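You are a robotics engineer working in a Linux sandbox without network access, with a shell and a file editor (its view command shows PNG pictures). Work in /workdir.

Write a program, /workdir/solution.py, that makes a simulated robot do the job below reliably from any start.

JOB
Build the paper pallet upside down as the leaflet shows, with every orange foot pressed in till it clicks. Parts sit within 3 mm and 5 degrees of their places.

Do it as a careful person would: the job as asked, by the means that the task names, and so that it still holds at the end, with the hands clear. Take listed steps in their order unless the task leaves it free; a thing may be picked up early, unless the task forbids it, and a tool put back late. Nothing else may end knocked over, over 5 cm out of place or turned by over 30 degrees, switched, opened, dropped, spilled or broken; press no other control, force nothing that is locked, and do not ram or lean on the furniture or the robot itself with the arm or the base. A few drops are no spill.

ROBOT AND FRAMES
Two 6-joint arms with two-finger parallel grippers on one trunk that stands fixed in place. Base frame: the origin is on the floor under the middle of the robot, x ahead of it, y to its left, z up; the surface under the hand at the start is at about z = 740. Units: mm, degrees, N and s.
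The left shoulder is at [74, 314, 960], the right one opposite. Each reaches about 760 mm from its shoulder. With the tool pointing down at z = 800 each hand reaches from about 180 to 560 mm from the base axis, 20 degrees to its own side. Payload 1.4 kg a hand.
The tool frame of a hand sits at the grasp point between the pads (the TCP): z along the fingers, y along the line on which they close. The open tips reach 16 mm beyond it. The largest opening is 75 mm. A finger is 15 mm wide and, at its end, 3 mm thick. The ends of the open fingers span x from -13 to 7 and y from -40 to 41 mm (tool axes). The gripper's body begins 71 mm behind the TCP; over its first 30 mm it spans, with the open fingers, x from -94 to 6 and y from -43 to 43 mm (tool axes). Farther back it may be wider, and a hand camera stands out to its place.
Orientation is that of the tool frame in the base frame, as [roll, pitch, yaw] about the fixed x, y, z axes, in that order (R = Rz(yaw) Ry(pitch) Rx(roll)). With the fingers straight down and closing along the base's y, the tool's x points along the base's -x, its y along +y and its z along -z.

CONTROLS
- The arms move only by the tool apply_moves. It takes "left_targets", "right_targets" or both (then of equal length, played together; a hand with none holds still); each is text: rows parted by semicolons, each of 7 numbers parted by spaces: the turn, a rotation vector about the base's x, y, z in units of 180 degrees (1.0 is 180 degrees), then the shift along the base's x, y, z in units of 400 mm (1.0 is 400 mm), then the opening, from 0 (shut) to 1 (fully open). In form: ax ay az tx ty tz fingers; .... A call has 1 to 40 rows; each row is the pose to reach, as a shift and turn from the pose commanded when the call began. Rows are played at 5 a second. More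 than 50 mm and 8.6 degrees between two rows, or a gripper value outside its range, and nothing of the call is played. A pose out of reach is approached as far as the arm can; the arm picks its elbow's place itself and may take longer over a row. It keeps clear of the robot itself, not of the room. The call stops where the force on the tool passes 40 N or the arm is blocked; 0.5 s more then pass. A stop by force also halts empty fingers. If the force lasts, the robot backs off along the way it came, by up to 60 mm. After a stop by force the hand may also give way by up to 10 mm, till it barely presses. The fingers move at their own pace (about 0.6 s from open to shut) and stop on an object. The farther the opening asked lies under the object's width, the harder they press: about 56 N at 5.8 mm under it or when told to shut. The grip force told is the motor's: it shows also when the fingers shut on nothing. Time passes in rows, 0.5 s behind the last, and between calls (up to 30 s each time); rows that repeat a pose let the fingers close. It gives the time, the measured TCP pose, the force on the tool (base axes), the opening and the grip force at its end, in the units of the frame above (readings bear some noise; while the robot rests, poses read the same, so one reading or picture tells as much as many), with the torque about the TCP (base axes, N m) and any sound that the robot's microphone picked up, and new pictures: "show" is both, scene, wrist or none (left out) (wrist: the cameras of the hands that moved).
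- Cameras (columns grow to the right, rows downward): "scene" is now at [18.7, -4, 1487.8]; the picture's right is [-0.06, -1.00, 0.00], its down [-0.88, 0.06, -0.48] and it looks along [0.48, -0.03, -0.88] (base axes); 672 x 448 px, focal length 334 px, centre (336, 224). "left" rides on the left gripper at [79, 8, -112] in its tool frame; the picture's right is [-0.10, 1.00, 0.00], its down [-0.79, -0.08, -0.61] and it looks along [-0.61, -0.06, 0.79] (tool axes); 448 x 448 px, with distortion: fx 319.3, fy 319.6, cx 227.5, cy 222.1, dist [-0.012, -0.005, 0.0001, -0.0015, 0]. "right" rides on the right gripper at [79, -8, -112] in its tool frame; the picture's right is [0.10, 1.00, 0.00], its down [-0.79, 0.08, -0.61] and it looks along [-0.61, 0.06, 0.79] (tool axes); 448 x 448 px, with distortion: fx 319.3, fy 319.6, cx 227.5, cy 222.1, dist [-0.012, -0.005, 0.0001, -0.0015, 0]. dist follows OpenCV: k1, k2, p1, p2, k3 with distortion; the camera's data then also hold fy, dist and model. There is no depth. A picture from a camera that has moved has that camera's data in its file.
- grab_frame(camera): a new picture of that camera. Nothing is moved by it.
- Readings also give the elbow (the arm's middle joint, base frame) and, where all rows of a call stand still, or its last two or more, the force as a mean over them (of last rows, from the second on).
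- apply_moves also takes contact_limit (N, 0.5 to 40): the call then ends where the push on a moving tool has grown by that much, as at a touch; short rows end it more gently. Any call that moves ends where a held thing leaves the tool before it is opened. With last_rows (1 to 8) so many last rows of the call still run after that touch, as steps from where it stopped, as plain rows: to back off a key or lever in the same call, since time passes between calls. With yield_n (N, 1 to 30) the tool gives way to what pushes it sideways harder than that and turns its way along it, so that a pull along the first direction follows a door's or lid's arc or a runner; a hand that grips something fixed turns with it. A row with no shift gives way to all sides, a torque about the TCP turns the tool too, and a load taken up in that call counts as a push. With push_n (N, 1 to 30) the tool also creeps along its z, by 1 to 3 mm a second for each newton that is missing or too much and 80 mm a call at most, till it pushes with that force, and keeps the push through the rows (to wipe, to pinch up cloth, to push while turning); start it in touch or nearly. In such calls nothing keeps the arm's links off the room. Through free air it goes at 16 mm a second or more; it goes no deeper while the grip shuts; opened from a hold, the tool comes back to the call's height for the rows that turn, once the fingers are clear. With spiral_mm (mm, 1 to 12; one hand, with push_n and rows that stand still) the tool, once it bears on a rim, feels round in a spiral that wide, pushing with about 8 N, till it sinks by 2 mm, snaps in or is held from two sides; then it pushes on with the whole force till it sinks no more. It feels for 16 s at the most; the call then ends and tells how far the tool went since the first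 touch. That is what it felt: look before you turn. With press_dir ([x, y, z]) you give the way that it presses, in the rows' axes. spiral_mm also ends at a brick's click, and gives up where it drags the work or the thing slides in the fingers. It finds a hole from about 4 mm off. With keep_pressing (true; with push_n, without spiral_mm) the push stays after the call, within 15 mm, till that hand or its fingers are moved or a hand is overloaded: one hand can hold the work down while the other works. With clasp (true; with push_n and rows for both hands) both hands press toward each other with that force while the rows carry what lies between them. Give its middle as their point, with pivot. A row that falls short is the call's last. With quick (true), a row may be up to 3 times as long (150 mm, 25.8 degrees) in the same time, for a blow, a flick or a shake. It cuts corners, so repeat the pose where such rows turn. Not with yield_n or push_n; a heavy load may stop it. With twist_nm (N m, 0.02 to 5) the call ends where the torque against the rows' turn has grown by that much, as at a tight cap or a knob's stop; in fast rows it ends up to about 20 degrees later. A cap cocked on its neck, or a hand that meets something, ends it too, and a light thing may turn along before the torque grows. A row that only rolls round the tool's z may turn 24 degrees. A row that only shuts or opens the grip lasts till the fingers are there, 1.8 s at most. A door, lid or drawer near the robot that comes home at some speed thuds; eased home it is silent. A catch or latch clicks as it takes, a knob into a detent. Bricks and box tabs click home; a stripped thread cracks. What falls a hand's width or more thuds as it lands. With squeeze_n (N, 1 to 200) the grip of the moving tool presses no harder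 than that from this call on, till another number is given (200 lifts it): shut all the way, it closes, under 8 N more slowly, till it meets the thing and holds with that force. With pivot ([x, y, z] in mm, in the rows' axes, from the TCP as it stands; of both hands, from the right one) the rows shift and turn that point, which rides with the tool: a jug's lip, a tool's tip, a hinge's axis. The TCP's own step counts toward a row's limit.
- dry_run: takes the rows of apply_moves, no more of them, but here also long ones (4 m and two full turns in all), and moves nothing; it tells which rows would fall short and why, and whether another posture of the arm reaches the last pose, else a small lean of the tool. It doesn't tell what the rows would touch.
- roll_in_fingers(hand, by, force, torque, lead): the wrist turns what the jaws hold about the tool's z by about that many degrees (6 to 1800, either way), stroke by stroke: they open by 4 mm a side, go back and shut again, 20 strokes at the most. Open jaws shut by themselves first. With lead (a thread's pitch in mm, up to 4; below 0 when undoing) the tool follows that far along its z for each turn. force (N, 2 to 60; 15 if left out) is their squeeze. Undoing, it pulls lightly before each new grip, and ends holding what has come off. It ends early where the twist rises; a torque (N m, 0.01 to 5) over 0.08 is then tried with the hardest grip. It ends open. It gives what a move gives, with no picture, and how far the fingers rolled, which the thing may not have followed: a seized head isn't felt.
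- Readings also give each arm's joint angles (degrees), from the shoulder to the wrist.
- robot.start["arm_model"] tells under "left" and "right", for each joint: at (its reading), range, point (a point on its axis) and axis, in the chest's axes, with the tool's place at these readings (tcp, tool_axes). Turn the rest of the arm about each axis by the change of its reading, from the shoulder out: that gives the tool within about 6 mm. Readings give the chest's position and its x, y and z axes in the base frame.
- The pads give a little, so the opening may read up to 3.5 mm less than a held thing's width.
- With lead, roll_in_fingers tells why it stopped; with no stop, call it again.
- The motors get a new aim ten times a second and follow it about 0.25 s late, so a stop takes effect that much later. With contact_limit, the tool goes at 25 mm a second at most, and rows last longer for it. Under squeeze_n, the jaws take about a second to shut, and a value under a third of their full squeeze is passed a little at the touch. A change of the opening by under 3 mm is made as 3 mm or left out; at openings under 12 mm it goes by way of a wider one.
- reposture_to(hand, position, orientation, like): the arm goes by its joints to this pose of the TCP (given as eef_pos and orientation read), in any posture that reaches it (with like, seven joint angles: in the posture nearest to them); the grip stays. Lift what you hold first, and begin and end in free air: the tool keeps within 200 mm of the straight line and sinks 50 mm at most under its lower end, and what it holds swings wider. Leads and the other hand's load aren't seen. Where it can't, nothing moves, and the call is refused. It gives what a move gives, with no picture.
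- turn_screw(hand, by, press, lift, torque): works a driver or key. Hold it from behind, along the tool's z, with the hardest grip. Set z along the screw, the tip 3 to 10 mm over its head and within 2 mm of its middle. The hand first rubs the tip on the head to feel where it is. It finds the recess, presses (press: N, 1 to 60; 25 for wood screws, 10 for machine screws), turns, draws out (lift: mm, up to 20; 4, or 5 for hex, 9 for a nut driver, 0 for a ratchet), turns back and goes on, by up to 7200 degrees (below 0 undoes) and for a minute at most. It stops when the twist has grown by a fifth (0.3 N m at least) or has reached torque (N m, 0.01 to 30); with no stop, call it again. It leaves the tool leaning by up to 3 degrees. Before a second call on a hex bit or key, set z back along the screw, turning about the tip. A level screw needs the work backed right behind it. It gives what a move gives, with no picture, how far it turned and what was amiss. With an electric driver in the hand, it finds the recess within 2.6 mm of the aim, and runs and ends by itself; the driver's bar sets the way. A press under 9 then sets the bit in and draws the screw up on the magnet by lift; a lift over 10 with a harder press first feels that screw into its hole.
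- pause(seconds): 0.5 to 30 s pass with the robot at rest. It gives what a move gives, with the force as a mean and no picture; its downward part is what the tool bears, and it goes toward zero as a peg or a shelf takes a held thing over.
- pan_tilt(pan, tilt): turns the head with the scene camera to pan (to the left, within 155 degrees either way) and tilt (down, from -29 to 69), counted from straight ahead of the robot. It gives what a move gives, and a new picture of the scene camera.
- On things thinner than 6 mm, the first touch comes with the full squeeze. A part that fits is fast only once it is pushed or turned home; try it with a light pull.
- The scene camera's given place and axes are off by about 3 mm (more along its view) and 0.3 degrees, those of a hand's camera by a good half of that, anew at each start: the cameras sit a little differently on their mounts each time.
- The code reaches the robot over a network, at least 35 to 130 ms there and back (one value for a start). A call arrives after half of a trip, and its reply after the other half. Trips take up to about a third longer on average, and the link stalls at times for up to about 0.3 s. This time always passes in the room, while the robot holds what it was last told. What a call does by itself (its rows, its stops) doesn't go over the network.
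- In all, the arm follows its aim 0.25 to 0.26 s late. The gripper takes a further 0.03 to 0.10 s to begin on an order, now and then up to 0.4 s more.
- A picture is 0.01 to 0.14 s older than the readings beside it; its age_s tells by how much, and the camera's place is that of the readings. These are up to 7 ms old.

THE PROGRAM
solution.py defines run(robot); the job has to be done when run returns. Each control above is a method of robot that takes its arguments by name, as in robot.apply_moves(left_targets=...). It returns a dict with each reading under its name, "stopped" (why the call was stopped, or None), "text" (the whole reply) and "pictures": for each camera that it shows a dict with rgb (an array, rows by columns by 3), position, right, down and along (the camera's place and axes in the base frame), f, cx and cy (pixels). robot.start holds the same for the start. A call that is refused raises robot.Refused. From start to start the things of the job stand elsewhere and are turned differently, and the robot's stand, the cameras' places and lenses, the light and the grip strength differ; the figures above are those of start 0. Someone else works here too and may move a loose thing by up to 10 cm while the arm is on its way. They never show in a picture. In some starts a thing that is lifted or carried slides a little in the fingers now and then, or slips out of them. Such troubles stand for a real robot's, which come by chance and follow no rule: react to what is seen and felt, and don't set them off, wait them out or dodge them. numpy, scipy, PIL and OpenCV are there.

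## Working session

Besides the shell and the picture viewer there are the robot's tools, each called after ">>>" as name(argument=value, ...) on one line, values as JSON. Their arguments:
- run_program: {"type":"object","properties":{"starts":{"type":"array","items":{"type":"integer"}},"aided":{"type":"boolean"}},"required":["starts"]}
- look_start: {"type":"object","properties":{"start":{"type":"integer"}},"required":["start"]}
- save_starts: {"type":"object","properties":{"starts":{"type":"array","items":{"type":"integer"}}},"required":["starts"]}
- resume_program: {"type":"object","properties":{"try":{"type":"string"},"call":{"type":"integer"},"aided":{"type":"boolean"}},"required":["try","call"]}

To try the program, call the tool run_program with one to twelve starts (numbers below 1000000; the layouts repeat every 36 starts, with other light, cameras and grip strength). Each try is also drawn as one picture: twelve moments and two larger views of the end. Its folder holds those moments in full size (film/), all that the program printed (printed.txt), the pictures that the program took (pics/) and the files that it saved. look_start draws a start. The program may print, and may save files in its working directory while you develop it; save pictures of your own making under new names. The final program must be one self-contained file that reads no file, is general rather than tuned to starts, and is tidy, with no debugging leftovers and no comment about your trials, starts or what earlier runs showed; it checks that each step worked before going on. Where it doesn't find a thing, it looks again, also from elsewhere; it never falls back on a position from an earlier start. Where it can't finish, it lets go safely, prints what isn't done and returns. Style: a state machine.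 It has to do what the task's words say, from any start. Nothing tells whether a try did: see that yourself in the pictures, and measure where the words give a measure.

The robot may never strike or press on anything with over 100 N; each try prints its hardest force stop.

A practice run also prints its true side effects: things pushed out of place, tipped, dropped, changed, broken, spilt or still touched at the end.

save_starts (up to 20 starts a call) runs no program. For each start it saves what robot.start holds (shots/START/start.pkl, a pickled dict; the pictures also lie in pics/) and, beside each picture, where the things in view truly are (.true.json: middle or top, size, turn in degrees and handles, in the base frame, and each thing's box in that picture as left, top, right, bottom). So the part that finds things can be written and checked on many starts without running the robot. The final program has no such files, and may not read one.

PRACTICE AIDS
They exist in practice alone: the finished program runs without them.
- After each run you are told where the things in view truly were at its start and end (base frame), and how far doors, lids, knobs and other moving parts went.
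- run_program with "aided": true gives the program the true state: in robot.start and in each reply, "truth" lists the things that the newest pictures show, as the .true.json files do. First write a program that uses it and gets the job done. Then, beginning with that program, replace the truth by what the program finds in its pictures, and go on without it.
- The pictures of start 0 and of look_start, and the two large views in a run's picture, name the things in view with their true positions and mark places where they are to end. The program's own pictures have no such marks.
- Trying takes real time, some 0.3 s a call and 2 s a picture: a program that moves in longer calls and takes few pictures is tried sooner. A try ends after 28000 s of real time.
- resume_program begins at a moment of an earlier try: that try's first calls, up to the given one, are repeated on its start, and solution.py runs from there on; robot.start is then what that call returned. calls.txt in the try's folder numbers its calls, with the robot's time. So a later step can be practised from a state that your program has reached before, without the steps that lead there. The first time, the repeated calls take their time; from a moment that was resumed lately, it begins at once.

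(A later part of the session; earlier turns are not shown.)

```bash
cd /workdir && cat src/a_geom.py src/b_arm.py
```

```text
import math
from contextlib import suppress

import cv2
import numpy as np
from scipy.spatial.transform import Rotation

UP = np.array([0.0, 0.0, 1.0])


# ---------------------------------------------------------------- geometry
# Poses are 4 x 4 matrices; lengths are in mm and angles in degrees.

def unit(v):
    v = np.asarray(v, float)
    return v / np.maximum(np.linalg.norm(v, axis=-1, keepdims=True), 1e-9)


def rot_x(a):
    c, s = math.cos(math.radians(a)), math.sin(math.radians(a))
    return np.array([[1.0, 0, 0], [0, c, -s], [0, s, c]])


def rot_y(a):
    c, s = math.cos(math.radians(a)), math.sin(math.radians(a))
    return np.array([[c, 0, s], [0, 1.0, 0], [-s, 0, c]])


def rot_z(a):
    c, s = math.cos(math.radians(a)), math.sin(math.radians(a))
    return np.array([[c, -s, 0], [s, c, 0], [0, 0, 1.0]])


def rot(vector):
    return cv2.Rodrigues(np.radians(np.asarray(vector, float)))[0]


def turn_of(matrix):
    return Rotation.from_matrix(matrix[:3, :3]).as_rotvec(degrees=True)


def pose(place=(0, 0, 0), turn=None):
    out = np.eye(4)
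    out[:3, 3] = place
    if turn is not None:
        out[:3, :3] = turn
    return out


def inverse(T):
    return pose(-T[:3, :3].T @ T[:3, 3], T[:3, :3].T)


def carry(T, points):
    return np.asarray(points, float) @ T[:3, :3].T + T[:3, 3]


def shifted(T, by):
    out = np.array(T)
    out[..., :3, 3] += by
    return out


def raised(T, by):
    return shifted(T, by * UP)


def nudged(T, twist):
    """T shifted and turned about its origin, both in the outer frame's axes."""
    return pose(T[:3, 3] + twist[:3], rot(twist[3:]) @ T[:3, :3])


def twist_between(start, end):
    return np.r_[end[:3, 3] - start[:3, 3], turn_of(end[:3, :3] @ start[:3, :3].T)]


def angle_between(a, b):
    return math.degrees(math.acos(min(1.0, max(-1.0, float(unit(a) @ unit(b))))))


def heading(v):
    return math.degrees(math.atan2(v[1], v[0]))


def swing(a, b):
    """The least turn that takes direction a to direction b."""
    return rot(unit(np.cross(a, b)) * angle_between(a, b))


# -------------------------------------------------------------- kinematics

SIDES = {"left": 1, "right": -1}
JOINT_LOW = np.array([-148.0, -88, 2, -88, 2, -118])
JOINT_HIGH = np.array([173.0, 118, 175, 88, 178, 118])
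SHOULDER_OUT, UPPER_ARM, FOREARM, WRIST = 20.0, 264.0, np.array([-60.0, 0, 245]), 73.75
TCP_FROM_WRIST = np.array([44.0, 0, 166.57])
FOREARM_LENGTH = float(np.linalg.norm(FOREARM))
FOREARM_BEND = math.degrees(math.atan2(-FOREARM[0], FOREARM[2]))
LONGEST_REACH = UPPER_ARM + FOREARM_LENGTH - 1.8


def arm_base(side):
    return np.array([60.0, 300.0 * SIDES[side], 960.0])


def arm_chain(side, q):
    """The tool's pose and the places of shoulder, elbow and both wrist joints."""
    sign = SIDES[side]
    plane = rot_z(-sign * q[0])
    shoulder = arm_base(side) + plane[:, 0] * SHOULDER_OUT
    elbow = shoulder + plane @ rot_y(q[1])[:, 2] * UPPER_ARM
    pitch = elbow + plane @ rot_y(q[1] + q[2]) @ FOREARM
    turn = plane @ rot_y(q[1] + q[2] + q[3])
    wrist = pitch + turn[:, 2] * WRIST
    turn = turn @ rot_x(-sign * (q[4] - 90)) @ rot_z(-sign * q[5])
    return pose(wrist + turn @ TCP_FROM_WRIST, turn), np.array([shoulder, elbow, pitch, wrist])


def forward(side, q):
    return arm_chain(side, q)[0]


def arm_plane(side, T):
    """For tool poses: the arm's azimuth, the wrist's pitch, and how far out and up the forearm's end lies."""
    R = T[..., :3, :3]
    wrist = T[..., :3, 3] - R @ TCP_FROM_WRIST - arm_base(side)
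    azimuth = np.arctan2(wrist[..., 1], wrist[..., 0])
    pitch = np.arctan2(R[..., 0, 2] * np.cos(azimuth) + R[..., 1, 2] * np.sin(azimuth), R[..., 2, 2]) % (2 * np.pi)
    out = np.hypot(wrist[..., 0], wrist[..., 1]) - SHOULDER_OUT - WRIST * np.sin(pitch)
    return azimuth, pitch, out, wrist[..., 2] - WRIST * np.cos(pitch)


def backward(side, T):
    """Joint angles, elbow up, for a tool pose or a stack of them; beyond reach the arm falls short."""
    sign = SIDES[side]
    azimuth, pitch, out, up = arm_plane(side, T)
    across = T[..., 1, :3] * np.cos(azimuth)[..., None] - T[..., 0, :3] * np.sin(azimuth)[..., None]
    span = np.clip(np.hypot(out, up), 50, LONGEST_REACH)
    elbow = np.arccos((span ** 2 - UPPER_ARM ** 2 - FOREARM_LENGTH ** 2) / (2 * UPPER_ARM * FOREARM_LENGTH))
    shoulder = np.arctan2(out, up) - np.arctan2(FOREARM_LENGTH * np.sin(elbow), UPPER_ARM + FOREARM_LENGTH * np.cos(elbow))
    elbow = elbow + math.radians(FOREARM_BEND)
    return np.degrees(np.stack([-sign * azimuth, shoulder, elbow, pitch - shoulder - elbow,
                                np.pi / 2 + sign * np.arcsin(np.clip(across[..., 2], -1, 1)),
                                -sign * np.arctan2(across[..., 0], across[..., 1])], axis=-1))


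def joint_room(q):
    """Degrees left to the nearest joint stop."""
    return np.minimum(q - JOINT_LOW, JOINT_HIGH - q).min(axis=-1)


# --------------------------------------------------------------------- arm

class Calibration:
    """Kalman filter on how the true tool pose differs from the one that is read.

    State: joint offsets (6), passing joint errors (6), base shift and tilt (6),
    tool shift and turn (6), sag of shoulder, elbow and wrist (3) and more or less backlash (6).
    """

    PASSING = slice(6, 12)
    SPREAD = np.r_[1, 1.5, 2, 2, 2, 3, [0.18] * 6, 6, 6, 3, 0.3, 0.3, 0.01, 2, 2, 2, 0.3, 0.3, 0.01, 1, 1, 0.7,
                   [0.08] * 6]
    BACKLASH = np.array([0.17, 0.07, 0.07, 0.09, 0.09, 0.09])

    def __init__(self, side):
        self.side = side
        self.x = np.zeros(len(self.SPREAD))
        self.P = np.diag(self.SPREAD ** 2)

    @property
    def backlash(self):
        return np.maximum(self.BACKLASH + self.x[27:], 0)

    def _joint_errors(self, q, way, x):
        sag = np.sin(np.radians(np.cumsum(q[1:4]) - [0, FOREARM_BEND, 0]))
        return x[:6] + x[self.PASSING] - (self.BACKLASH + x[27:]) * way + np.r_[0, x[24:27] * sag, 0, 0]

    def _frames(self, x):
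        base = pose(arm_base(self.side))
        return nudged(base, x[12:18]) @ inverse(base), nudged(np.eye(4), x[18:24])

    def tool(self, q, way=0, x=None):
        """True tool pose at the readings q, reached with the joints moving that way."""
        x = self.x if x is None else x
        base, tool = self._frames(x)
        return base @ forward(self.side, q + self._joint_errors(q, way, x)) @ tool

    def nominal(self, T):
        base, tool = self._frames(self.x)
        return inverse(base) @ T @ inverse(tool)

    def slack(self, T):
        """How much farther the arm may stretch at true tool poses; it sways if it is read as far straighter than it is."""
        true, read = (np.hypot(*arm_plane(self.side, at)[2:]) for at in (T, self.nominal(T)))
        return LONGEST_REACH - np.maximum(true, read + np.maximum(np.maximum(read - true, 0) ** 2 / 34 - 1.8, 0))

    def overreach(self, T):
        """The shifts by which true tool poses lie beyond reach."""
        azimuth, _, out, up = arm_plane(self.side, T)
        way = unit(np.stack([out * np.cos(azimuth), out * np.sin(azimuth), up], axis=-1))
        return way * np.maximum(-self.slack(T), 0)[..., None]

    def joints(self, T):
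        """The readings at which the tool truly has the pose T (or a stack of poses), or comes nearest to it."""
        true = backward(self.side, self.nominal(shifted(T, -self.overreach(T))))
        sag = np.sin(np.radians(np.cumsum(true[..., 1:4], axis=-1) - [0, FOREARM_BEND, 0]))
        q = true - self.x[:6] - self.x[self.PASSING]
        q[..., 1:4] -= self.x[24:27] * sag
        return q

    def travelled(self, by):
        keep = np.ones(len(self.x))
        keep[self.PASSING] = np.exp(-np.abs(by).max() / 40 - np.minimum(np.abs(by), 1) * 0.1)
        self.x *= keep
        self.P = self.P * np.outer(keep, keep) + np.diag((1 - keep ** 2) * self.SPREAD ** 2)

    def distrust(self):
        """Allows for a larger error of the joints where the arm stands now."""
        self.P[self.PASSING, self.PASSING] += np.eye(6) * 0.6 ** 2

    def _slope(self, q, way):
        here = self.tool(q, way)
        steps = np.eye(len(self.x)) * 0.01
        return np.array([twist_between(here, self.tool(q, way, self.x + s)) for s in steps]).T / 0.01

    def doubt(self, q, way):
        slope = self._slope(q, way)
        return slope @ self.P @ slope.T

    def learn(self, q, way, seen, doubt_after):
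        """Takes in a tool pose and its covariance that were fitted from the present doubt."""
        slope = self._slope(q, way)
        before = slope @ self.P @ slope.T
        gain = self.P @ slope.T @ np.linalg.inv(before)
        for _ in range(3):
            self.x = self.x + gain @ twist_between(self.tool(q, way), seen)
        self.P = self.P - gain @ (before - doubt_after) @ gain.T


class Mishap(Exception):
    """A step did not go as meant."""


class Link:
    """The robot's controls, with the last readings and all that was heard."""

    def __init__(self, robot):
        self.robot, self.reply, self.sounds, self.arms = robot, robot.start, [], []

    def call(self, name, **arguments):
        reply = getattr(self.robot, name)(**arguments)
        logcall(name, arguments, reply)  #DEV
        if reply.get("heard"):
            self.sounds.append(str(reply["heard"]))
        if "left_eef_pos" in reply:
            self.reply = reply
            for arm in self.arms:
                arm.refresh()
        return reply

    @property
    def clicks(self):
        return sum(sound.count("snap") for sound in self.sounds)

    def view(self, camera):
        return View(self.call("grab_frame", camera=camera)["pictures"][camera])


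class Arm:
    """Moves one arm by true tool poses, leading each joint by what its friction holds back."""

    STIFFNESS = np.array([80.0, 80, 80, 10, 10, 10])

    def __init__(self, link, side):
        self.link, self.side = link, side
        self.calibration = Calibration(side)
        self.q = self._read_joints()
        self.aim, self.aim_known = self.q.copy(), True
        self.way = np.zeros(6)
        self.bias = np.array([0, -0.2, -0.1, -0.1, 0, 0])
        self.drag = np.array([0.45, 1.2, 0.8, 0.8, 0.65, 0.6])
        self.opening, self.failed_poses = 75.0, []
        link.arms.append(self)

    def _read_joints(self):
        return np.delete(np.array(self.link.reply[self.side + "_joint angles"], float), 2)

    def refresh(self):
        """Takes the joints from the pose reading, which is finer than the joint readings."""
        read = self._read_joints()
        fine = backward(self.side, self.read_pose())
        q = np.clip(fine, read - 0.06, read + 0.06) if np.all(np.abs(fine - read) < 1) else read
        self.calibration.travelled(np.where(np.abs(q - self.q) > 0.1, q - self.q, 0))
        self.way = np.clip(self.way + (q - self.q) / 0.2, -1, 1)
        self.q = q

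    def read_pose(self):
        reply = self.link.reply
        turn = Rotation.from_euler("xyz", reply[self.side + "_orientation"], degrees=True)
        return pose(reply[self.side + "_eef_pos"], turn.as_matrix())

    @property
    def tool(self):
        return self.calibration.tool(self.q, self.way)

    @property
    def width(self):
        return self.link.reply[self.side + "_width"]

    @property
    def force(self):
        return np.array(self.link.reply[self.side + "_force"])

    def _rows_between(self, last, aim):
        count = 1
        while True:
            rows = [last + (aim - last) * k / count for k in range(count + 1)]
            poses = [forward(self.side, row) for row in rows]
            steps = np.array([twist_between(a, b) for a, b in zip(poses, poses[1:])])
            excess = max(np.linalg.norm(steps[:, :3], axis=1).max() / 48, np.linalg.norm(steps[:, 3:], axis=1).max() / 8.4,
                         np.abs(aim - last).max() / count / 10)
            if excess <= 1:
                return rows[1:]
            count = max(count + 1, int(count * excess))

    def play(self, aims, **options):
        """Plays joint aims as rows."""
        rows = [row for last, aim in zip([self.aim] + list(aims), aims) for row in self._rows_between(last, aim)]
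        for first in range(0, len(rows), 40):
            batch, origin = rows[first:first + 40], forward(self.side, self.aim)
            steps = [twist_between(origin, forward(self.side, aim)) for aim in batch]
            text = "; ".join(" ".join("%.5f" % v for v in (*s[3:] / 180, *s[:3] / 400, self.opening / 75)) for s in steps)
            reply = self.link.call("apply_moves", **{self.side + "_targets": text}, **options)
            self.aim = batch[-1]
            short = any("out of reach" in key for key in reply)
            if reply["stopped"] or short:
                self.aim, self.aim_known = self.q + self.bias, False
            if reply["stopped"] or short and np.abs(steps).max() > 0.01:
                raise Mishap("the %s arm stopped: %s" % (self.side, reply["stopped"] or "out of reach"))

    def lead(self, q):
        """How far each joint's aim has to run ahead of it; the shoulder rubs harder the more it bears."""
        out = np.linalg.norm(arm_chain(self.side, q)[1][3, :2] - arm_base(self.side)[:2])
        return self.drag * [1, max(out, 230) / 340, 1, 1, 1, 1]

    def follow(self, path, rest=1, free=True):
        """Leads the joints through these angles; in free air it learns from where they come to rest."""
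        play = self.calibration.backlash
        aims, last, way, run = [], self.q - play * self.way, self.way * 0.6, np.zeros(6)
        for q in path:
            moving = np.abs(q - last) > 0.08
            run = np.where(moving, np.where(run * (q - last) > 0, run, 0) + q - last, run)
            way, last = np.where(moving, np.sign(q - last), way), np.where(moving, q, last)
            aims.append(np.clip(last + self.bias + way * (self.lead(q) + play), JOINT_LOW + 0.3, JOINT_HIGH - 0.3))
        self.play(aims + aims[-1:] * rest)
        self.way = np.where(np.abs(run) > 0.35, np.sign(run), self.way)
        if free and self.aim_known:
            miss = np.where(np.abs(way) == 1, np.clip(last + way * play - self.q, -1, 1), 0)
            self.bias += 0.3 * miss
            self.drag = np.clip(self.drag + 0.08 * way * miss, 0.2, 1.8)
        elif free:
            self.aim, self.aim_known = self.q + self.bias + way * self.lead(self.q), True

    def line(self, start, goal, step):
        """Joint angles along the straight way between two tool poses."""
        twist = twist_between(start, goal)
        count = int(max(np.linalg.norm(twist[:3]), 4 * np.linalg.norm(twist[3:])) / step) + 1
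        return list(self.calibration.joints(np.array([nudged(start, twist * k / count) for k in range(1, count + 1)])))

    def glide(self, goal, step=12.0, free=True):
        self.follow(self.line(self.tool, goal, step), free=free)

    def descend(self, goal, height):
        """Comes down to a pose from this height, each time in the same way, so that its miss repeats."""
        top = raised(goal, height)
        rise = self.line(self.tool, raised(self.tool, max(0.0, top[2, 3] - self.tool[2, 3])), 12)
        way_down = self.line(top, goal, 3.5)
        start = self.calibration.joints(top)
        still = np.abs(way_down[-1] - start) < 0.4
        aside = start - 0.8 * still * np.where(way_down[-1] - start < -0.05, -1, 1)
        self.follow(rise + [aside, aside, start] + way_down, free=False)

    def bearing(self, force):
        """The change of the joints' aims that makes the tool bear down, slantwise where that spares the weak wrist."""
        here = forward(self.side, self.q)[:3, 3]
        levers = np.array([forward(self.side, self.q + step)[:3, 3] - here for step in np.eye(6) * 0.01]) / math.radians(0.01)
        down, out = (np.degrees(force * levers @ way / 1000 / self.STIFFNESS)
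                     for way in (-UP, unit((here - arm_base(self.side)) * [1, 1, 0])))
        change = down + out * np.clip((np.clip(down[3], -5, 5) - down[3]) / out[3], -0.3, 0.3)
        return np.r_[change[:3], np.clip(change[3:], -6, 6)]

    def grip(self, opening, rows=4, **options):
        self.opening = opening
        self.play([self.aim] * rows, **options)
```

```bash
cd /workdir && cat src/c_parts.py src/d_view.py
```

```text
# ------------------------------------------------------------------- parts
# Each part's frame lies in its middle. Solids are (half sizes, centre height, round).

TABLE = 740.0
CORE_RADIUS, CORE_BORE, CORE_HALF = 22.0, 18.0, 30.0
SHAFT_RADIUS, FLANGE_RADIUS, FOOT_HALF, FLANGE_UNDER = 16.8, 24.0, 41.0, 29.0
DECK_HALF, RUNNER_HALF = np.array([200.0, 150, 10]), np.array([150.0, 29, 8])
COLUMNS, HOLE_OUT = (-160.0, 0.0, 160.0), 110.0
HOLES = [(x, y) for x in COLUMNS for y in (-HOLE_OUT, HOLE_OUT)]
RECESS_DEPTH, RECESS_RADIUS, DISC_RADIUS = 10.0, 23.3, 16.3
RUNNER_HOLE, CHAMFER, RUNNER_BORE_DEPTH = 18.2, 1.2, 6.0

# For each kind, the ways it can rest: the tilt of its axis and the height of its middle.
RESTS = {"deck": [(0, DECK_HALF[2])], "runner": [(0, RUNNER_HALF[2])], "core": [(0, CORE_HALF), (90, CORE_RADIUS)],
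         "foot": [(0, FOOT_HALF), (84.1, 21.0), (180, FOOT_HALF)]}

SOLIDS = {
    "deck": [(DECK_HALF, 0.0, False)],
    "runner": [(RUNNER_HALF, 0.0, False)],
    "core": [(np.array([CORE_RADIUS, CORE_RADIUS, CORE_HALF]), 0.0, True)],
    "foot": [(np.array([SHAFT_RADIUS, SHAFT_RADIUS, 35.0]), -6.0, True),
             (np.array([FLANGE_RADIUS, FLANGE_RADIUS, 6.0]), 35.0, True)],
}

# Kinds of edge, by what tells their inner side from their outer side, and the pixels by which blur shifts each.
WARM, BRIGHT, DISC, ORANGE, GLOSS, PALE, TUBE, BORE = EDGE_KINDS = range(8)
BLEED = np.array([0.2, -0.2, 0.0, 0.0, 0.1, 0.3, 0.0, -0.2])


def circle(centre, radius, count, kind, inward=False):
    angle = (np.arange(count) + 0.5) * 2 * np.pi / count
    out = np.c_[np.cos(angle), np.sin(angle), np.zeros(count)]
    return np.c_[centre + radius * out, np.cross(UP, out), -out if inward else out, np.full(count, kind)]


def segment(start, end, outward, spacing, kind):
    start, end = np.asarray(start, float), np.asarray(end, float)
    count = max(2, int(np.linalg.norm(end - start) / spacing))
    along = (np.arange(count)[:, None] + 0.5) / count
    return np.c_[start + (end - start) * along, np.tile(np.r_[unit(end - start), unit(outward), kind], (count, 1))]


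def rays_hit(solids, eye, points, grow=0.0, beyond=np.inf):
    """Which rays from the eye meet the solids, no farther than so much beyond their point."""
    way = points - eye
    reach = 1 + beyond / np.linalg.norm(way, axis=1)
    way = np.where(np.abs(way) < 1e-6, 1e-6, way)
    hit = np.zeros(len(points), bool)
    for half, height, is_round in solids:
        origin = eye - [0, 0, height]
        a, b = (-half - grow - origin) / way, (half + grow - origin) / way
        near, far = np.minimum(a, b).max(axis=1), np.maximum(a, b).min(axis=1)
        if is_round:
            square = (way[:, :2] ** 2).sum(axis=1)
            middle = -(way[:, :2] @ origin[:2]) / square
            room = middle ** 2 - (origin[:2] @ origin[:2] - (half[0] + grow) ** 2) / square
            span = np.sqrt(np.maximum(room, 0))
            near, far = np.maximum(near, middle - span), np.minimum(far, middle + span)
        hit |= (near < far) & (far > 0) & (near < reach)
    return hit


class Part:
    """A thing on the table: its kind, its pose and the solids that it fills."""

    def __init__(self, kind, at, solids=None):
        self.kind, self.at = kind, at
        self.solids = solids or SOLIDS[kind]
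        self.failures, self.seen_from = 0, None

    @property
    def place(self):
        return self.at[:3, 3]

    @property
    def axis(self):
        return self.at[:3, 2]

    def distance(self, points):
        """Signed distance of points from the part's surface."""
        local = (points - self.place) @ self.at[:3, :3]
        best = np.inf
        for half, height, is_round in self.solids:
            gap = np.abs(local - [0, 0, height]) - half
            if is_round:
                gap = np.stack([np.hypot(local[..., 0], local[..., 1]) - half[0], gap[..., 2]], axis=-1)
            best = np.minimum(best, np.linalg.norm(np.maximum(gap, 0), axis=-1) + np.minimum(gap.max(axis=-1), 0))
        return best

    def hulls(self):
        """For each solid, points whose convex hull it is."""
        out = []
        for half, height, is_round in self.solids:
            ring = circle(0, 1, 16, 0)[:, :2] if is_round else np.array([[1, 1], [1, -1], [-1, 1], [-1, -1]])
            points = np.array([(x, y, z) for x, y in ring for z in (-1, 1)]) * half + height * UP
            out.append(carry(self.at, points))
        return out

    @property
    def bottom(self):
        return min(hull[:, 2].min() for hull in self.hulls())

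    def at_rest(self, floor):
        """The pose in which the part comes to rest when it is let go on a level surface."""
        lean = angle_between(self.axis, UP)
        lean = min(lean, 180 - lean) if self.kind == "core" else lean
        tilt, height = min(RESTS[self.kind], key=lambda rest: abs(rest[0] - lean))
        way = self.axis if 0 < tilt < 180 else self.at[:3, 0]
        return pose(np.r_[self.place[:2], floor + height], rot_z(heading(way)) @ rot_y(tilt))

    def propped(self):
        """The poses, higher or with one end higher, that look much alike from where the part was first seen."""
        if self.seen_from is None:
            return []
        half = self.at[:3, 0] * RUNNER_HALF[0] if self.kind == "runner" else self.axis * FOOT_HALF
        ends = [[end + (self.seen_from - end) * up / (self.seen_from - end)[2] for up in range(-20, 61, 20)]
                for end in (self.place - half, self.place + half)]
        return [pose((a + b) / 2, swing(half, b - a) @ self.at[:3, :3]) for a in ends[0] for b in ends[1]
                if abs(np.linalg.norm(b - a) / np.linalg.norm(2 * half) - 1) < 0.15]

    def bounds(self):
        """The lowest and the highest corner of a box round the part."""
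        half = np.max([half + abs(height) * UP for half, height, _ in self.solids], axis=0)
        reach = np.abs(self.at[:3, :3]) @ half
        return self.place - reach, self.place + reach

    def hides(self, eye, points, grow, beyond):
        back = inverse(self.at)
        return rays_hit(self.solids, carry(back, eye), carry(back, points), grow, beyond)

    def edges(self, eye):
        """Points, directions, outward normals and kinds of the edges seen from the eye."""
        local_eye = carry(inverse(self.at), eye)
        rows = getattr(self, "_%s_edges" % self.kind)(local_eye)
        turn = self.at[:3, :3].T
        points, along = carry(self.at, rows[:, :3]), rows[:, 3:6] @ turn
        normal = unit(np.cross(points - eye, along))
        normal *= np.where((normal * (rows[:, 6:9] @ turn)).sum(axis=1) < 0, -1, 1)[:, None]
        return points, along, normal, rows[:, 9].astype(int)

    @staticmethod
    def _board_edges(half, eye, spacing, free_kind):
        rows = []
        for out in np.array([[1.0, 0, 0], [-1, 0, 0], [0, 1, 0], [0, -1, 0]]):
            middle, run = (out + UP) * half, np.cross(UP, out) * (half - 3)
            wall_seen = (eye - middle) @ out > 0.1 * abs(eye[2])
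            rows.append(segment(middle - run, middle + run, out, spacing, BRIGHT if wall_seen else free_kind))
        return rows

    def _deck_edges(self, eye):
        rows = self._board_edges(DECK_HALF, eye, 10, WARM)
        for hole in [np.array([x, y, DECK_HALF[2]]) for x, y in HOLES]:
            disc = circle(hole - RECESS_DEPTH * UP, DISC_RADIUS, 24, DISC, inward=True)
            at_mouth = disc[:, :3] + (eye - disc[:, :3]) * RECESS_DEPTH / (eye[2] - disc[0, 2])
            rows.append(disc[np.linalg.norm(at_mouth - hole, axis=1) < RECESS_RADIUS - 1.5])
            if np.linalg.norm(eye - hole) < 260:
                rows.append(circle(hole, RECESS_RADIUS, 24, BRIGHT, inward=True))
        return np.vstack(rows)

    def _runner_edges(self, eye):
        rows = self._board_edges(RUNNER_HALF, eye, 6, PALE)
        for x in (-HOLE_OUT, HOLE_OUT):
            rows.append(circle(np.array([x, 0, RUNNER_HALF[2] - CHAMFER / 2]), RUNNER_HOLE + CHAMFER / 2, 24, PALE, inward=True))
        return np.vstack(rows)

    def _outline(self, eye, rims, tubes, kind):
        """The outline of a round part with these rims (height, radius) and walls (from, to, radius)."""
        rows = [circle(height * UP, radius, 32, kind) for height, radius in rims]
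        away = max(np.hypot(eye[0], eye[1]), 1e-6)
        for low, high, radius in tubes:
            if away > radius + 1:
                for sense in (-1, 1):
                    out = rot_z(heading(eye) + sense * math.degrees(math.acos(radius / away)))[:, 0]
                    rows.append(segment(radius * out + low * UP, radius * out + high * UP, out, 4, kind))
        rows = np.vstack(rows)
        normal = unit(np.cross(rows[:, :3] - eye, rows[:, 3:6]))
        normal *= np.sign((normal * (rows[:, :3] - np.clip(rows[:, 2:3], -25, 35) * UP)).sum(axis=1))[:, None]
        rows[:, 6:9] = normal
        return rows[~rays_hit(self.solids, eye, rows[:, :3] + 1.4 * normal)]

    def _core_edges(self, eye):
        rows = [self._outline(eye, [(-CORE_HALF, CORE_RADIUS), (CORE_HALF, CORE_RADIUS)],
                              [(-CORE_HALF, CORE_HALF, CORE_RADIUS)], TUBE)]
        if abs(eye[2]) - CORE_HALF > 0.3 * np.hypot(eye[0], eye[1]):
            rows.append(circle(np.sign(eye[2]) * (CORE_HALF - 0.7) * UP, CORE_BORE, 28, BORE, inward=True))
        return np.vstack(rows)

    def _foot_edges(self, eye):
        rims = [(-FOOT_HALF, SHAFT_RADIUS - 1.5), (FLANGE_UNDER, FLANGE_RADIUS), (FOOT_HALF - 1, FLANGE_RADIUS - 0.3)]
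        tubes = [(-FOOT_HALF + 4, FLANGE_UNDER, SHAFT_RADIUS), (FLANGE_UNDER, FOOT_HALF - 1, FLANGE_RADIUS)]
        rows = self._outline(eye, rims, tubes, ORANGE)
        if eye[2] > FOOT_HALF:
            rows[rows[:, 2] == FOOT_HALF - 1, 9] = GLOSS
        return rows


# ---------------------------------------------------------------- pictures

def paint(plane, pixels, value):
    """Fills the convex hull of these pixels."""
    cv2.fillConvexPoly(plane, cv2.convexHull(np.round(pixels * 8).astype(np.int32)), value, shift=3)


class View:
    """A picture with its camera's lens and pose, and its colours made independent of brightness."""

    def __init__(self, picture):
        axes = np.array([picture["right"], picture["down"], picture["along"]], float).T
        self.camera = pose(picture["position"], Rotation.from_matrix(axes).as_matrix())
        self.focus = float(picture["f"])
        self.lens = np.array([[self.focus, 0, picture["cx"]], [0, picture.get("fy", self.focus), picture["cy"]], [0, 0, 1]])
        self.bend = np.array(picture.get("dist", np.zeros(5)), float)
        self.rgb = self._balanced(cv2.GaussianBlur(np.asarray(picture["rgb"], np.float32), (0, 0), 0.6))
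        self.free = np.zeros(self.rgb.shape[:2], np.uint8)
        self.free[2:-2, 2:-2] = 1
        log = np.log(self.rgb + 6)
        self.warmth = log[..., 0] - log[..., 2]
        self.redness = log[..., 0] - log[..., 1]
        self.light = log[..., 1]

    @staticmethod
    def _balanced(rgb):
        """Takes out the colour cast, as far as the blue table shows it."""
        red, green, blue = np.log(rgb[::3, ::3].reshape(-1, 3).T + 6)
        table = (red - blue < -0.1) & (red - green < -0.03) & (green > 3.3)
        if table.sum() < 600:
            return rgb
        warmer = np.clip(-0.37 - np.percentile((red - blue)[table], 25), -0.08, 0.2)
        redder = np.clip(-0.19 - np.percentile((red - green)[table], 25), -0.04, 0.08)
        return rgb * np.exp([redder, 0, redder - warmer]).astype(np.float32)

    @property
    def eye(self):
        return self.camera[:3, 3]

    def pixels(self, points):
        local = (points - self.eye) @ self.camera[:3, :3]
        depth = np.maximum(local[..., 2], 1)
        x, y = np.clip(local[..., 0] / depth, -2, 2), np.clip(local[..., 1] / depth, -2, 2)
        k1, k2, p1, p2, k3 = self.bend
        r = x * x + y * y
        scale = 1 + r * (k1 + r * (k2 + r * k3))
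        bent = np.stack([x * scale + 2 * p1 * x * y + p2 * (r + 2 * x * x),
                         y * scale + 2 * p2 * x * y + p1 * (r + 2 * y * y)], axis=-1)
        return bent * np.diag(self.lens)[:2] + self.lens[:2, 2]

    def rays(self, pixels):
        flat = cv2.undistortPoints(np.asarray(pixels, float).reshape(-1, 1, 2), self.lens, self.bend)[:, 0]
        return unit(np.c_[flat, np.ones(len(flat))]) @ self.camera[:3, :3].T

    def on_level(self, pixels, height):
        rays = self.rays(pixels)
        return self.eye + rays * ((height - self.eye[2]) / np.minimum(rays[:, 2], -0.05))[:, None]

    @staticmethod
    def sample(plane, pixels, mode=cv2.INTER_LINEAR):
        grid = np.ascontiguousarray(pixels if pixels.ndim == 3 else pixels[None], np.float32)
        values = cv2.remap(plane, grid, None, mode)
        return values if pixels.ndim == 3 else values[0]

    def sees(self, pixels):
        return self.sample(self.free, pixels, cv2.INTER_NEAREST) > 0

    def shape_of(self, hulls):
        """The mask of the pixels that these convex hulls cover."""
        mask = np.zeros_like(self.free)
        for hull in hulls:
            paint(mask, self.pixels(hull), 1)
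        return mask

    def covered_by(self, part):
        """The mask of the pixels that a part covers; one can see through a runner's holes."""
        mask = self.shape_of(part.hulls())
        for x in (-HOLE_OUT, HOLE_OUT) if part.kind == "runner" else ():
            top, bottom = (self.shape_of([carry(part.at, circle(np.array([x, 0, z]), RUNNER_HOLE, 24, 0)[:, :3])])
                           for z in (RUNNER_HALF[2], RUNNER_BORE_DEPTH - RUNNER_HALF[2]))
            mask[(top & bottom) > 0] = 0
        return mask

    def edge_offsets(self, points, normals, kinds, reach):
        """Seeks each edge across its run. Gives which were found, and how far outward they lie, in pixels."""
        at = self.pixels(points)
        out = unit(self.pixels(points + 0.1 * normals) - at)
        steps = np.arange(-reach - 2.5, reach + 2.6, 0.5)
        line = at[:, None] + out[:, None] * steps[:, None]
        beside = np.c_[-out[:, 1], out[:, 0]][:, None]
        profile = sum(self.sample(self.rgb, line + k * beside) for k in (-1, 0, 1)) / 3
        free = self.sees(line)
        inner = (profile[:, :-10] + profile[:, 1:-9] + profile[:, 2:-8] + profile[:, 3:-7]) / 4
        outer = (profile[:, 7:-3] + profile[:, 8:-2] + profile[:, 9:-1] + profile[:, 10:]) / 4
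        score = edge_scores(np.log(inner + 6), np.log(outer + 6), kinds) * (free[:, :-10] & free[:, 10:])
        best = (score * (1 - 0.4 * (steps[5:-5] / reach) ** 2)).argmax(axis=1)
        each = np.arange(len(points))
        slope = ((profile[:, :-2] - profile[:, 2:]) * (inner - outer)[each, best][:, None]).sum(axis=2)
        near = best[:, None] + 4 + np.arange(-3, 4)
        weight = np.maximum(slope[each[:, None], near], 0) ** 2 + 1e-9
        contrast = np.log((inner[each, best].sum(axis=1) + 18) / (outer[each, best].sum(axis=1) + 18))
        offset = (weight * steps[1:-1][near]).sum(axis=1) / weight.sum(axis=1) - BLEED[kinds] - 0.25 * contrast
        found = self.rays(at + out * offset[:, None])
        return score[each, best] > 0.12, self.focus * (found * normals).sum(axis=1)


def ramp(value, low, high):
    return np.clip((value - low) / (high - low), 0, 1)


def edge_scores(inner, outer, kinds):
    """How well the step between two log colours suits each kind of edge."""
    step = inner - outer
    warmer, redder, brighter = step[..., 0] - step[..., 2], step[..., 0] - step[..., 1], step[..., 1]
    warmth, redness = inner[..., 0] - inner[..., 2], inner[..., 0] - inner[..., 1]
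    card = ramp(warmth, 0.1, 0.3) * ramp(redness, 0.62, 0.5)
    orange, pink = ramp(redness, 0.35, 0.5) * 1.5 * redder, 1.5 * redness - 0.5 * warmth
    glare = np.maximum(3.75 * redder - 1.25 * warmer, 0.5 * brighter) * ramp(pink, -0.02, 0.06) * ramp(warmth, 0.1, 0.25)
    choices = {
        WARM: card * (0.8 * warmer + 0.3 * step[..., 0]),
        BRIGHT: card * brighter,
        DISC: card * warmer,
        ORANGE: orange,
        GLOSS: np.maximum(orange, glare),
        PALE: card * (0.8 * brighter + 0.25 * step[..., 0]),
        TUBE: card * np.maximum(warmer, 0.6 * np.abs(brighter) + np.maximum(redder, -2.2 * redder)),
        BORE: card * brighter * ramp(warmth - warmer, 0.0, 0.15),
    }
    return np.choose(kinds[:, None], [choices[kind] for kind in EDGE_KINDS])


class Freedom:
    """A way in which parts may lie off their assumed poses: twists about a centre, scaled to one sigma."""

    def __init__(self, parts, centre, twists):
        self.parts, self.centre, self.twists = parts, np.array(centre, float), np.array(twists, float).reshape(-1, 6).T

    @classmethod
    def level(cls, parts, shift, turn, lift=0.0, tilt=0.0):
        spread = np.diag([shift, shift, lift, tilt, tilt, turn])
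        return cls(parts, parts[0].place, spread[np.diag(spread) > 0])

    def motion(self, amounts):
        return nudged(pose(self.centre), self.twists @ amounts) @ pose(-self.centre)

    def velocities(self, points):
        turns = np.radians(self.twists[3:].T)
        return self.twists[:3].T + np.cross(turns, (points - self.centre)[:, None])


class Fit:
    """Fits the edges of parts to a picture. A freedom whose parts are None belongs to the camera."""

    EDGE_NOISE = 0.8

    def __init__(self, view, parts, freedoms, screens=()):
        self.view, self.parts, self.freedoms, self.screens = view, parts, freedoms, list(screens)
        self.first_camera = view.camera.copy()
        self.first_poses = [part.at.copy() for part in parts]
        ends = np.cumsum([0] + [f.twists.shape[1] for f in freedoms])
        self.spans = [slice(a, b) for a, b in zip(ends, ends[1:])]
        self.amounts = np.zeros(ends[-1])
        self.doubt = np.eye(ends[-1])
        self.shown, self.matched = np.zeros(len(parts)), np.zeros(len(parts))

    def apply(self, amounts):
        self.amounts = amounts
        self.view.camera = self.first_camera
        for part, at in zip(self.parts, self.first_poses):
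            part.at = at
        for freedom, span in list(zip(self.freedoms, self.spans))[::-1]:
            motion = freedom.motion(amounts[span])
            if freedom.parts is None:
                self.view.camera = motion @ self.view.camera
            for part in freedom.parts or ():
                part.at = motion @ part.at

    def undo(self):
        self.apply(np.zeros(len(self.amounts)))

    def visible_edges(self):
        """Edge points in sight with their normals, kinds, parts' numbers and velocities per freedom."""
        eye, found = self.view.eye, []
        for number, part in enumerate(self.parts):
            points, _, normals, kinds = part.edges(eye)
            keep = self.view.sees(self.view.pixels(points)) if len(points) else np.zeros(0, bool)
            if not keep.any():
                continue
            points, normals, kinds = points[keep], normals[keep], kinds[keep]
            keep = np.ones(len(points), bool)
            for other in self.parts + self.screens:
                if other is not part:
                    alike = other.kind == part.kind and part.kind != "runner"
                    keep &= ~other.hides(eye, points, -0.5 if other.kind == "deck" else 1.5, np.inf if alike else -2.5)
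            speeds = np.zeros((len(points), len(self.amounts), 3))
            for freedom, span in zip(self.freedoms, self.spans):
                if freedom.parts is None:
                    speeds[:, span] = -freedom.velocities(points)
                elif part in freedom.parts:
                    speeds[:, span] = freedom.velocities(points)
            found.append([a[keep] for a in (points, normals, kinds, np.full(len(points), number), speeds)])
        if sum(len(f[0]) for f in found) < 6:
            return None
        return [np.concatenate(column) for column in zip(*found)]

    def search(self, blur=3.0, rounds=6):
        """Finds the rough match from far off, by the colours on either side of the edges."""
        view, random = self.view, np.random.default_rng(0)
        planes = np.dstack([ramp(view.warmth, 0.15, 0.45) * ramp(view.redness, 0.62, 0.5), ramp(view.redness, 0.45, 0.6),
                            0.7 * view.light]).astype(np.float32)
        weights = {WARM: (1, 0, 0.2), BRIGHT: (0.3, 0, 0.8), DISC: (1, 0, 0), ORANGE: (0, 1, 0),
                   GLOSS: (0, 1, 0.3), PALE: (0.5, 0, 0.8), TUBE: (1, 0, 0), BORE: (0, 0, 0.8)}
        weights = np.array([weights[kind] for kind in EDGE_KINDS], np.float32)
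        best = self.amounts[None] + random.normal(size=(900, len(self.amounts)))
        best[0] = self.amounts
        for round_ in range(rounds):
            edges = self.visible_edges()
            if edges is None:
                return self
            points, normals, kinds, _, speeds = edges
            width = max(1.0, blur * 0.8 ** round_)
            soft = cv2.GaussianBlur(planes, (0, 0), width * 0.7)
            out = unit(view.pixels(points + 0.1 * normals) - view.pixels(points)) * (width + 0.5)
            at = view.pixels(points + np.tensordot(best - self.amounts, speeds, (1, 1)))
            step = ((view.sample(soft, at - out) - view.sample(soft, at + out)) * weights[kinds]).sum(axis=2)
            score = (np.clip(step, -0.3, 0.7) * (view.sees(at - out) & view.sees(at + out))).sum(axis=1)
            best = best[np.argsort(0.25 * (best ** 2).sum(axis=1) - score)[:16]]
            self.apply(best[0])
            picks = random.integers(0, 16, (3, 250))
            best = np.vstack([best, best[picks[0]] + 0.6 * (best[picks[1]] - best[picks[2]])
                              + random.normal(size=(250, len(self.amounts))) * 0.25 * 0.6 ** round_])
        return self

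    def refine(self, reaches=(6, 4, 3, 2, 2)):
        """Robust least squares on the edges found within these numbers of pixels."""
        prior = np.eye(len(self.amounts))
        for reach in reaches:
            edges = self.visible_edges()
            if edges is None:
                self.shown[:], self.matched[:], self.doubt = 0, 0, prior
                break
            points, normals, kinds, owners, speeds = edges
            found, offsets = self.view.edge_offsets(points, normals, kinds, reach)
            scale = self.view.focus / np.linalg.norm(points - self.view.eye, axis=1)
            slopes = (speeds * normals[:, None]).sum(axis=2) * scale[:, None]
            step = np.zeros(len(self.amounts))
            for width in (reach, reach * 0.6, reach * 0.4, max(reach * 0.3, 1.0)):
                weight = found / (1 + ((offsets - slopes @ step) / width) ** 2) ** 2 / self.EDGE_NOISE ** 2
                self.doubt = np.linalg.inv(slopes.T @ (slopes * weight[:, None]) + prior)
                step = self.doubt @ (slopes.T @ (weight * offsets) - self.amounts)
            self.apply(self.amounts + step)
            good = found & (np.abs(offsets - slopes @ step) < 1.0)
            behind = self.view.sample(self.view.warmth, self.view.pixels(points + 3 * normals / scale[:, None]))
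            telling = np.where((kinds == TUBE) & (behind > 0.15), 0.3, 1)
            self.shown = np.bincount(owners, telling, len(self.parts))
            self.matched = np.bincount(owners, telling * good, len(self.parts))
            self.debug = (points, normals, kinds, owners, found, offsets - slopes @ step)  #DEV
        return self

    def share(self, part):
        """The share of the part's visible edges that were matched."""
        number = self.parts.index(part)
        return self.matched[number] / max(self.shown[number], 8)

    def count(self, part):
        return self.matched[self.parts.index(part)]

    def contradicts(self, part):
        """Whether much of the part should be in sight, and isn't there."""
        return self.shown[self.parts.index(part)] >= 25 and self.share(part) < 0.35

    def covariance(self, freedom):
        span = self.spans[self.freedoms.index(freedom)]
        return freedom.twists @ self.doubt[span, span] @ freedom.twists.T


def best_fit(view, part, freedoms, screens):
    """Fits one part with ever wider freedoms till it matches, searching for the last; gives the share matched."""
    start, best = part.at, (0.0, part.at)
    for freedom in freedoms:
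        part.at = start
        fit = Fit(view, [part], [freedom], screens)
        share = (fit.search() if freedom is freedoms[-1] else fit).refine((5, 4, 3, 2, 2)).share(part)
        say("      fit", round(share, 2), fit.shown, twist_between(start, part.at))  #DEV
        if share > best[0] + 0.07:
            best = (share, part.at)
            note("part", view, fit)  #DEV
        if best[0] > 0.8:
            break
    part.at = best[1] if best[0] > 0.45 else start
    return best[0]
```

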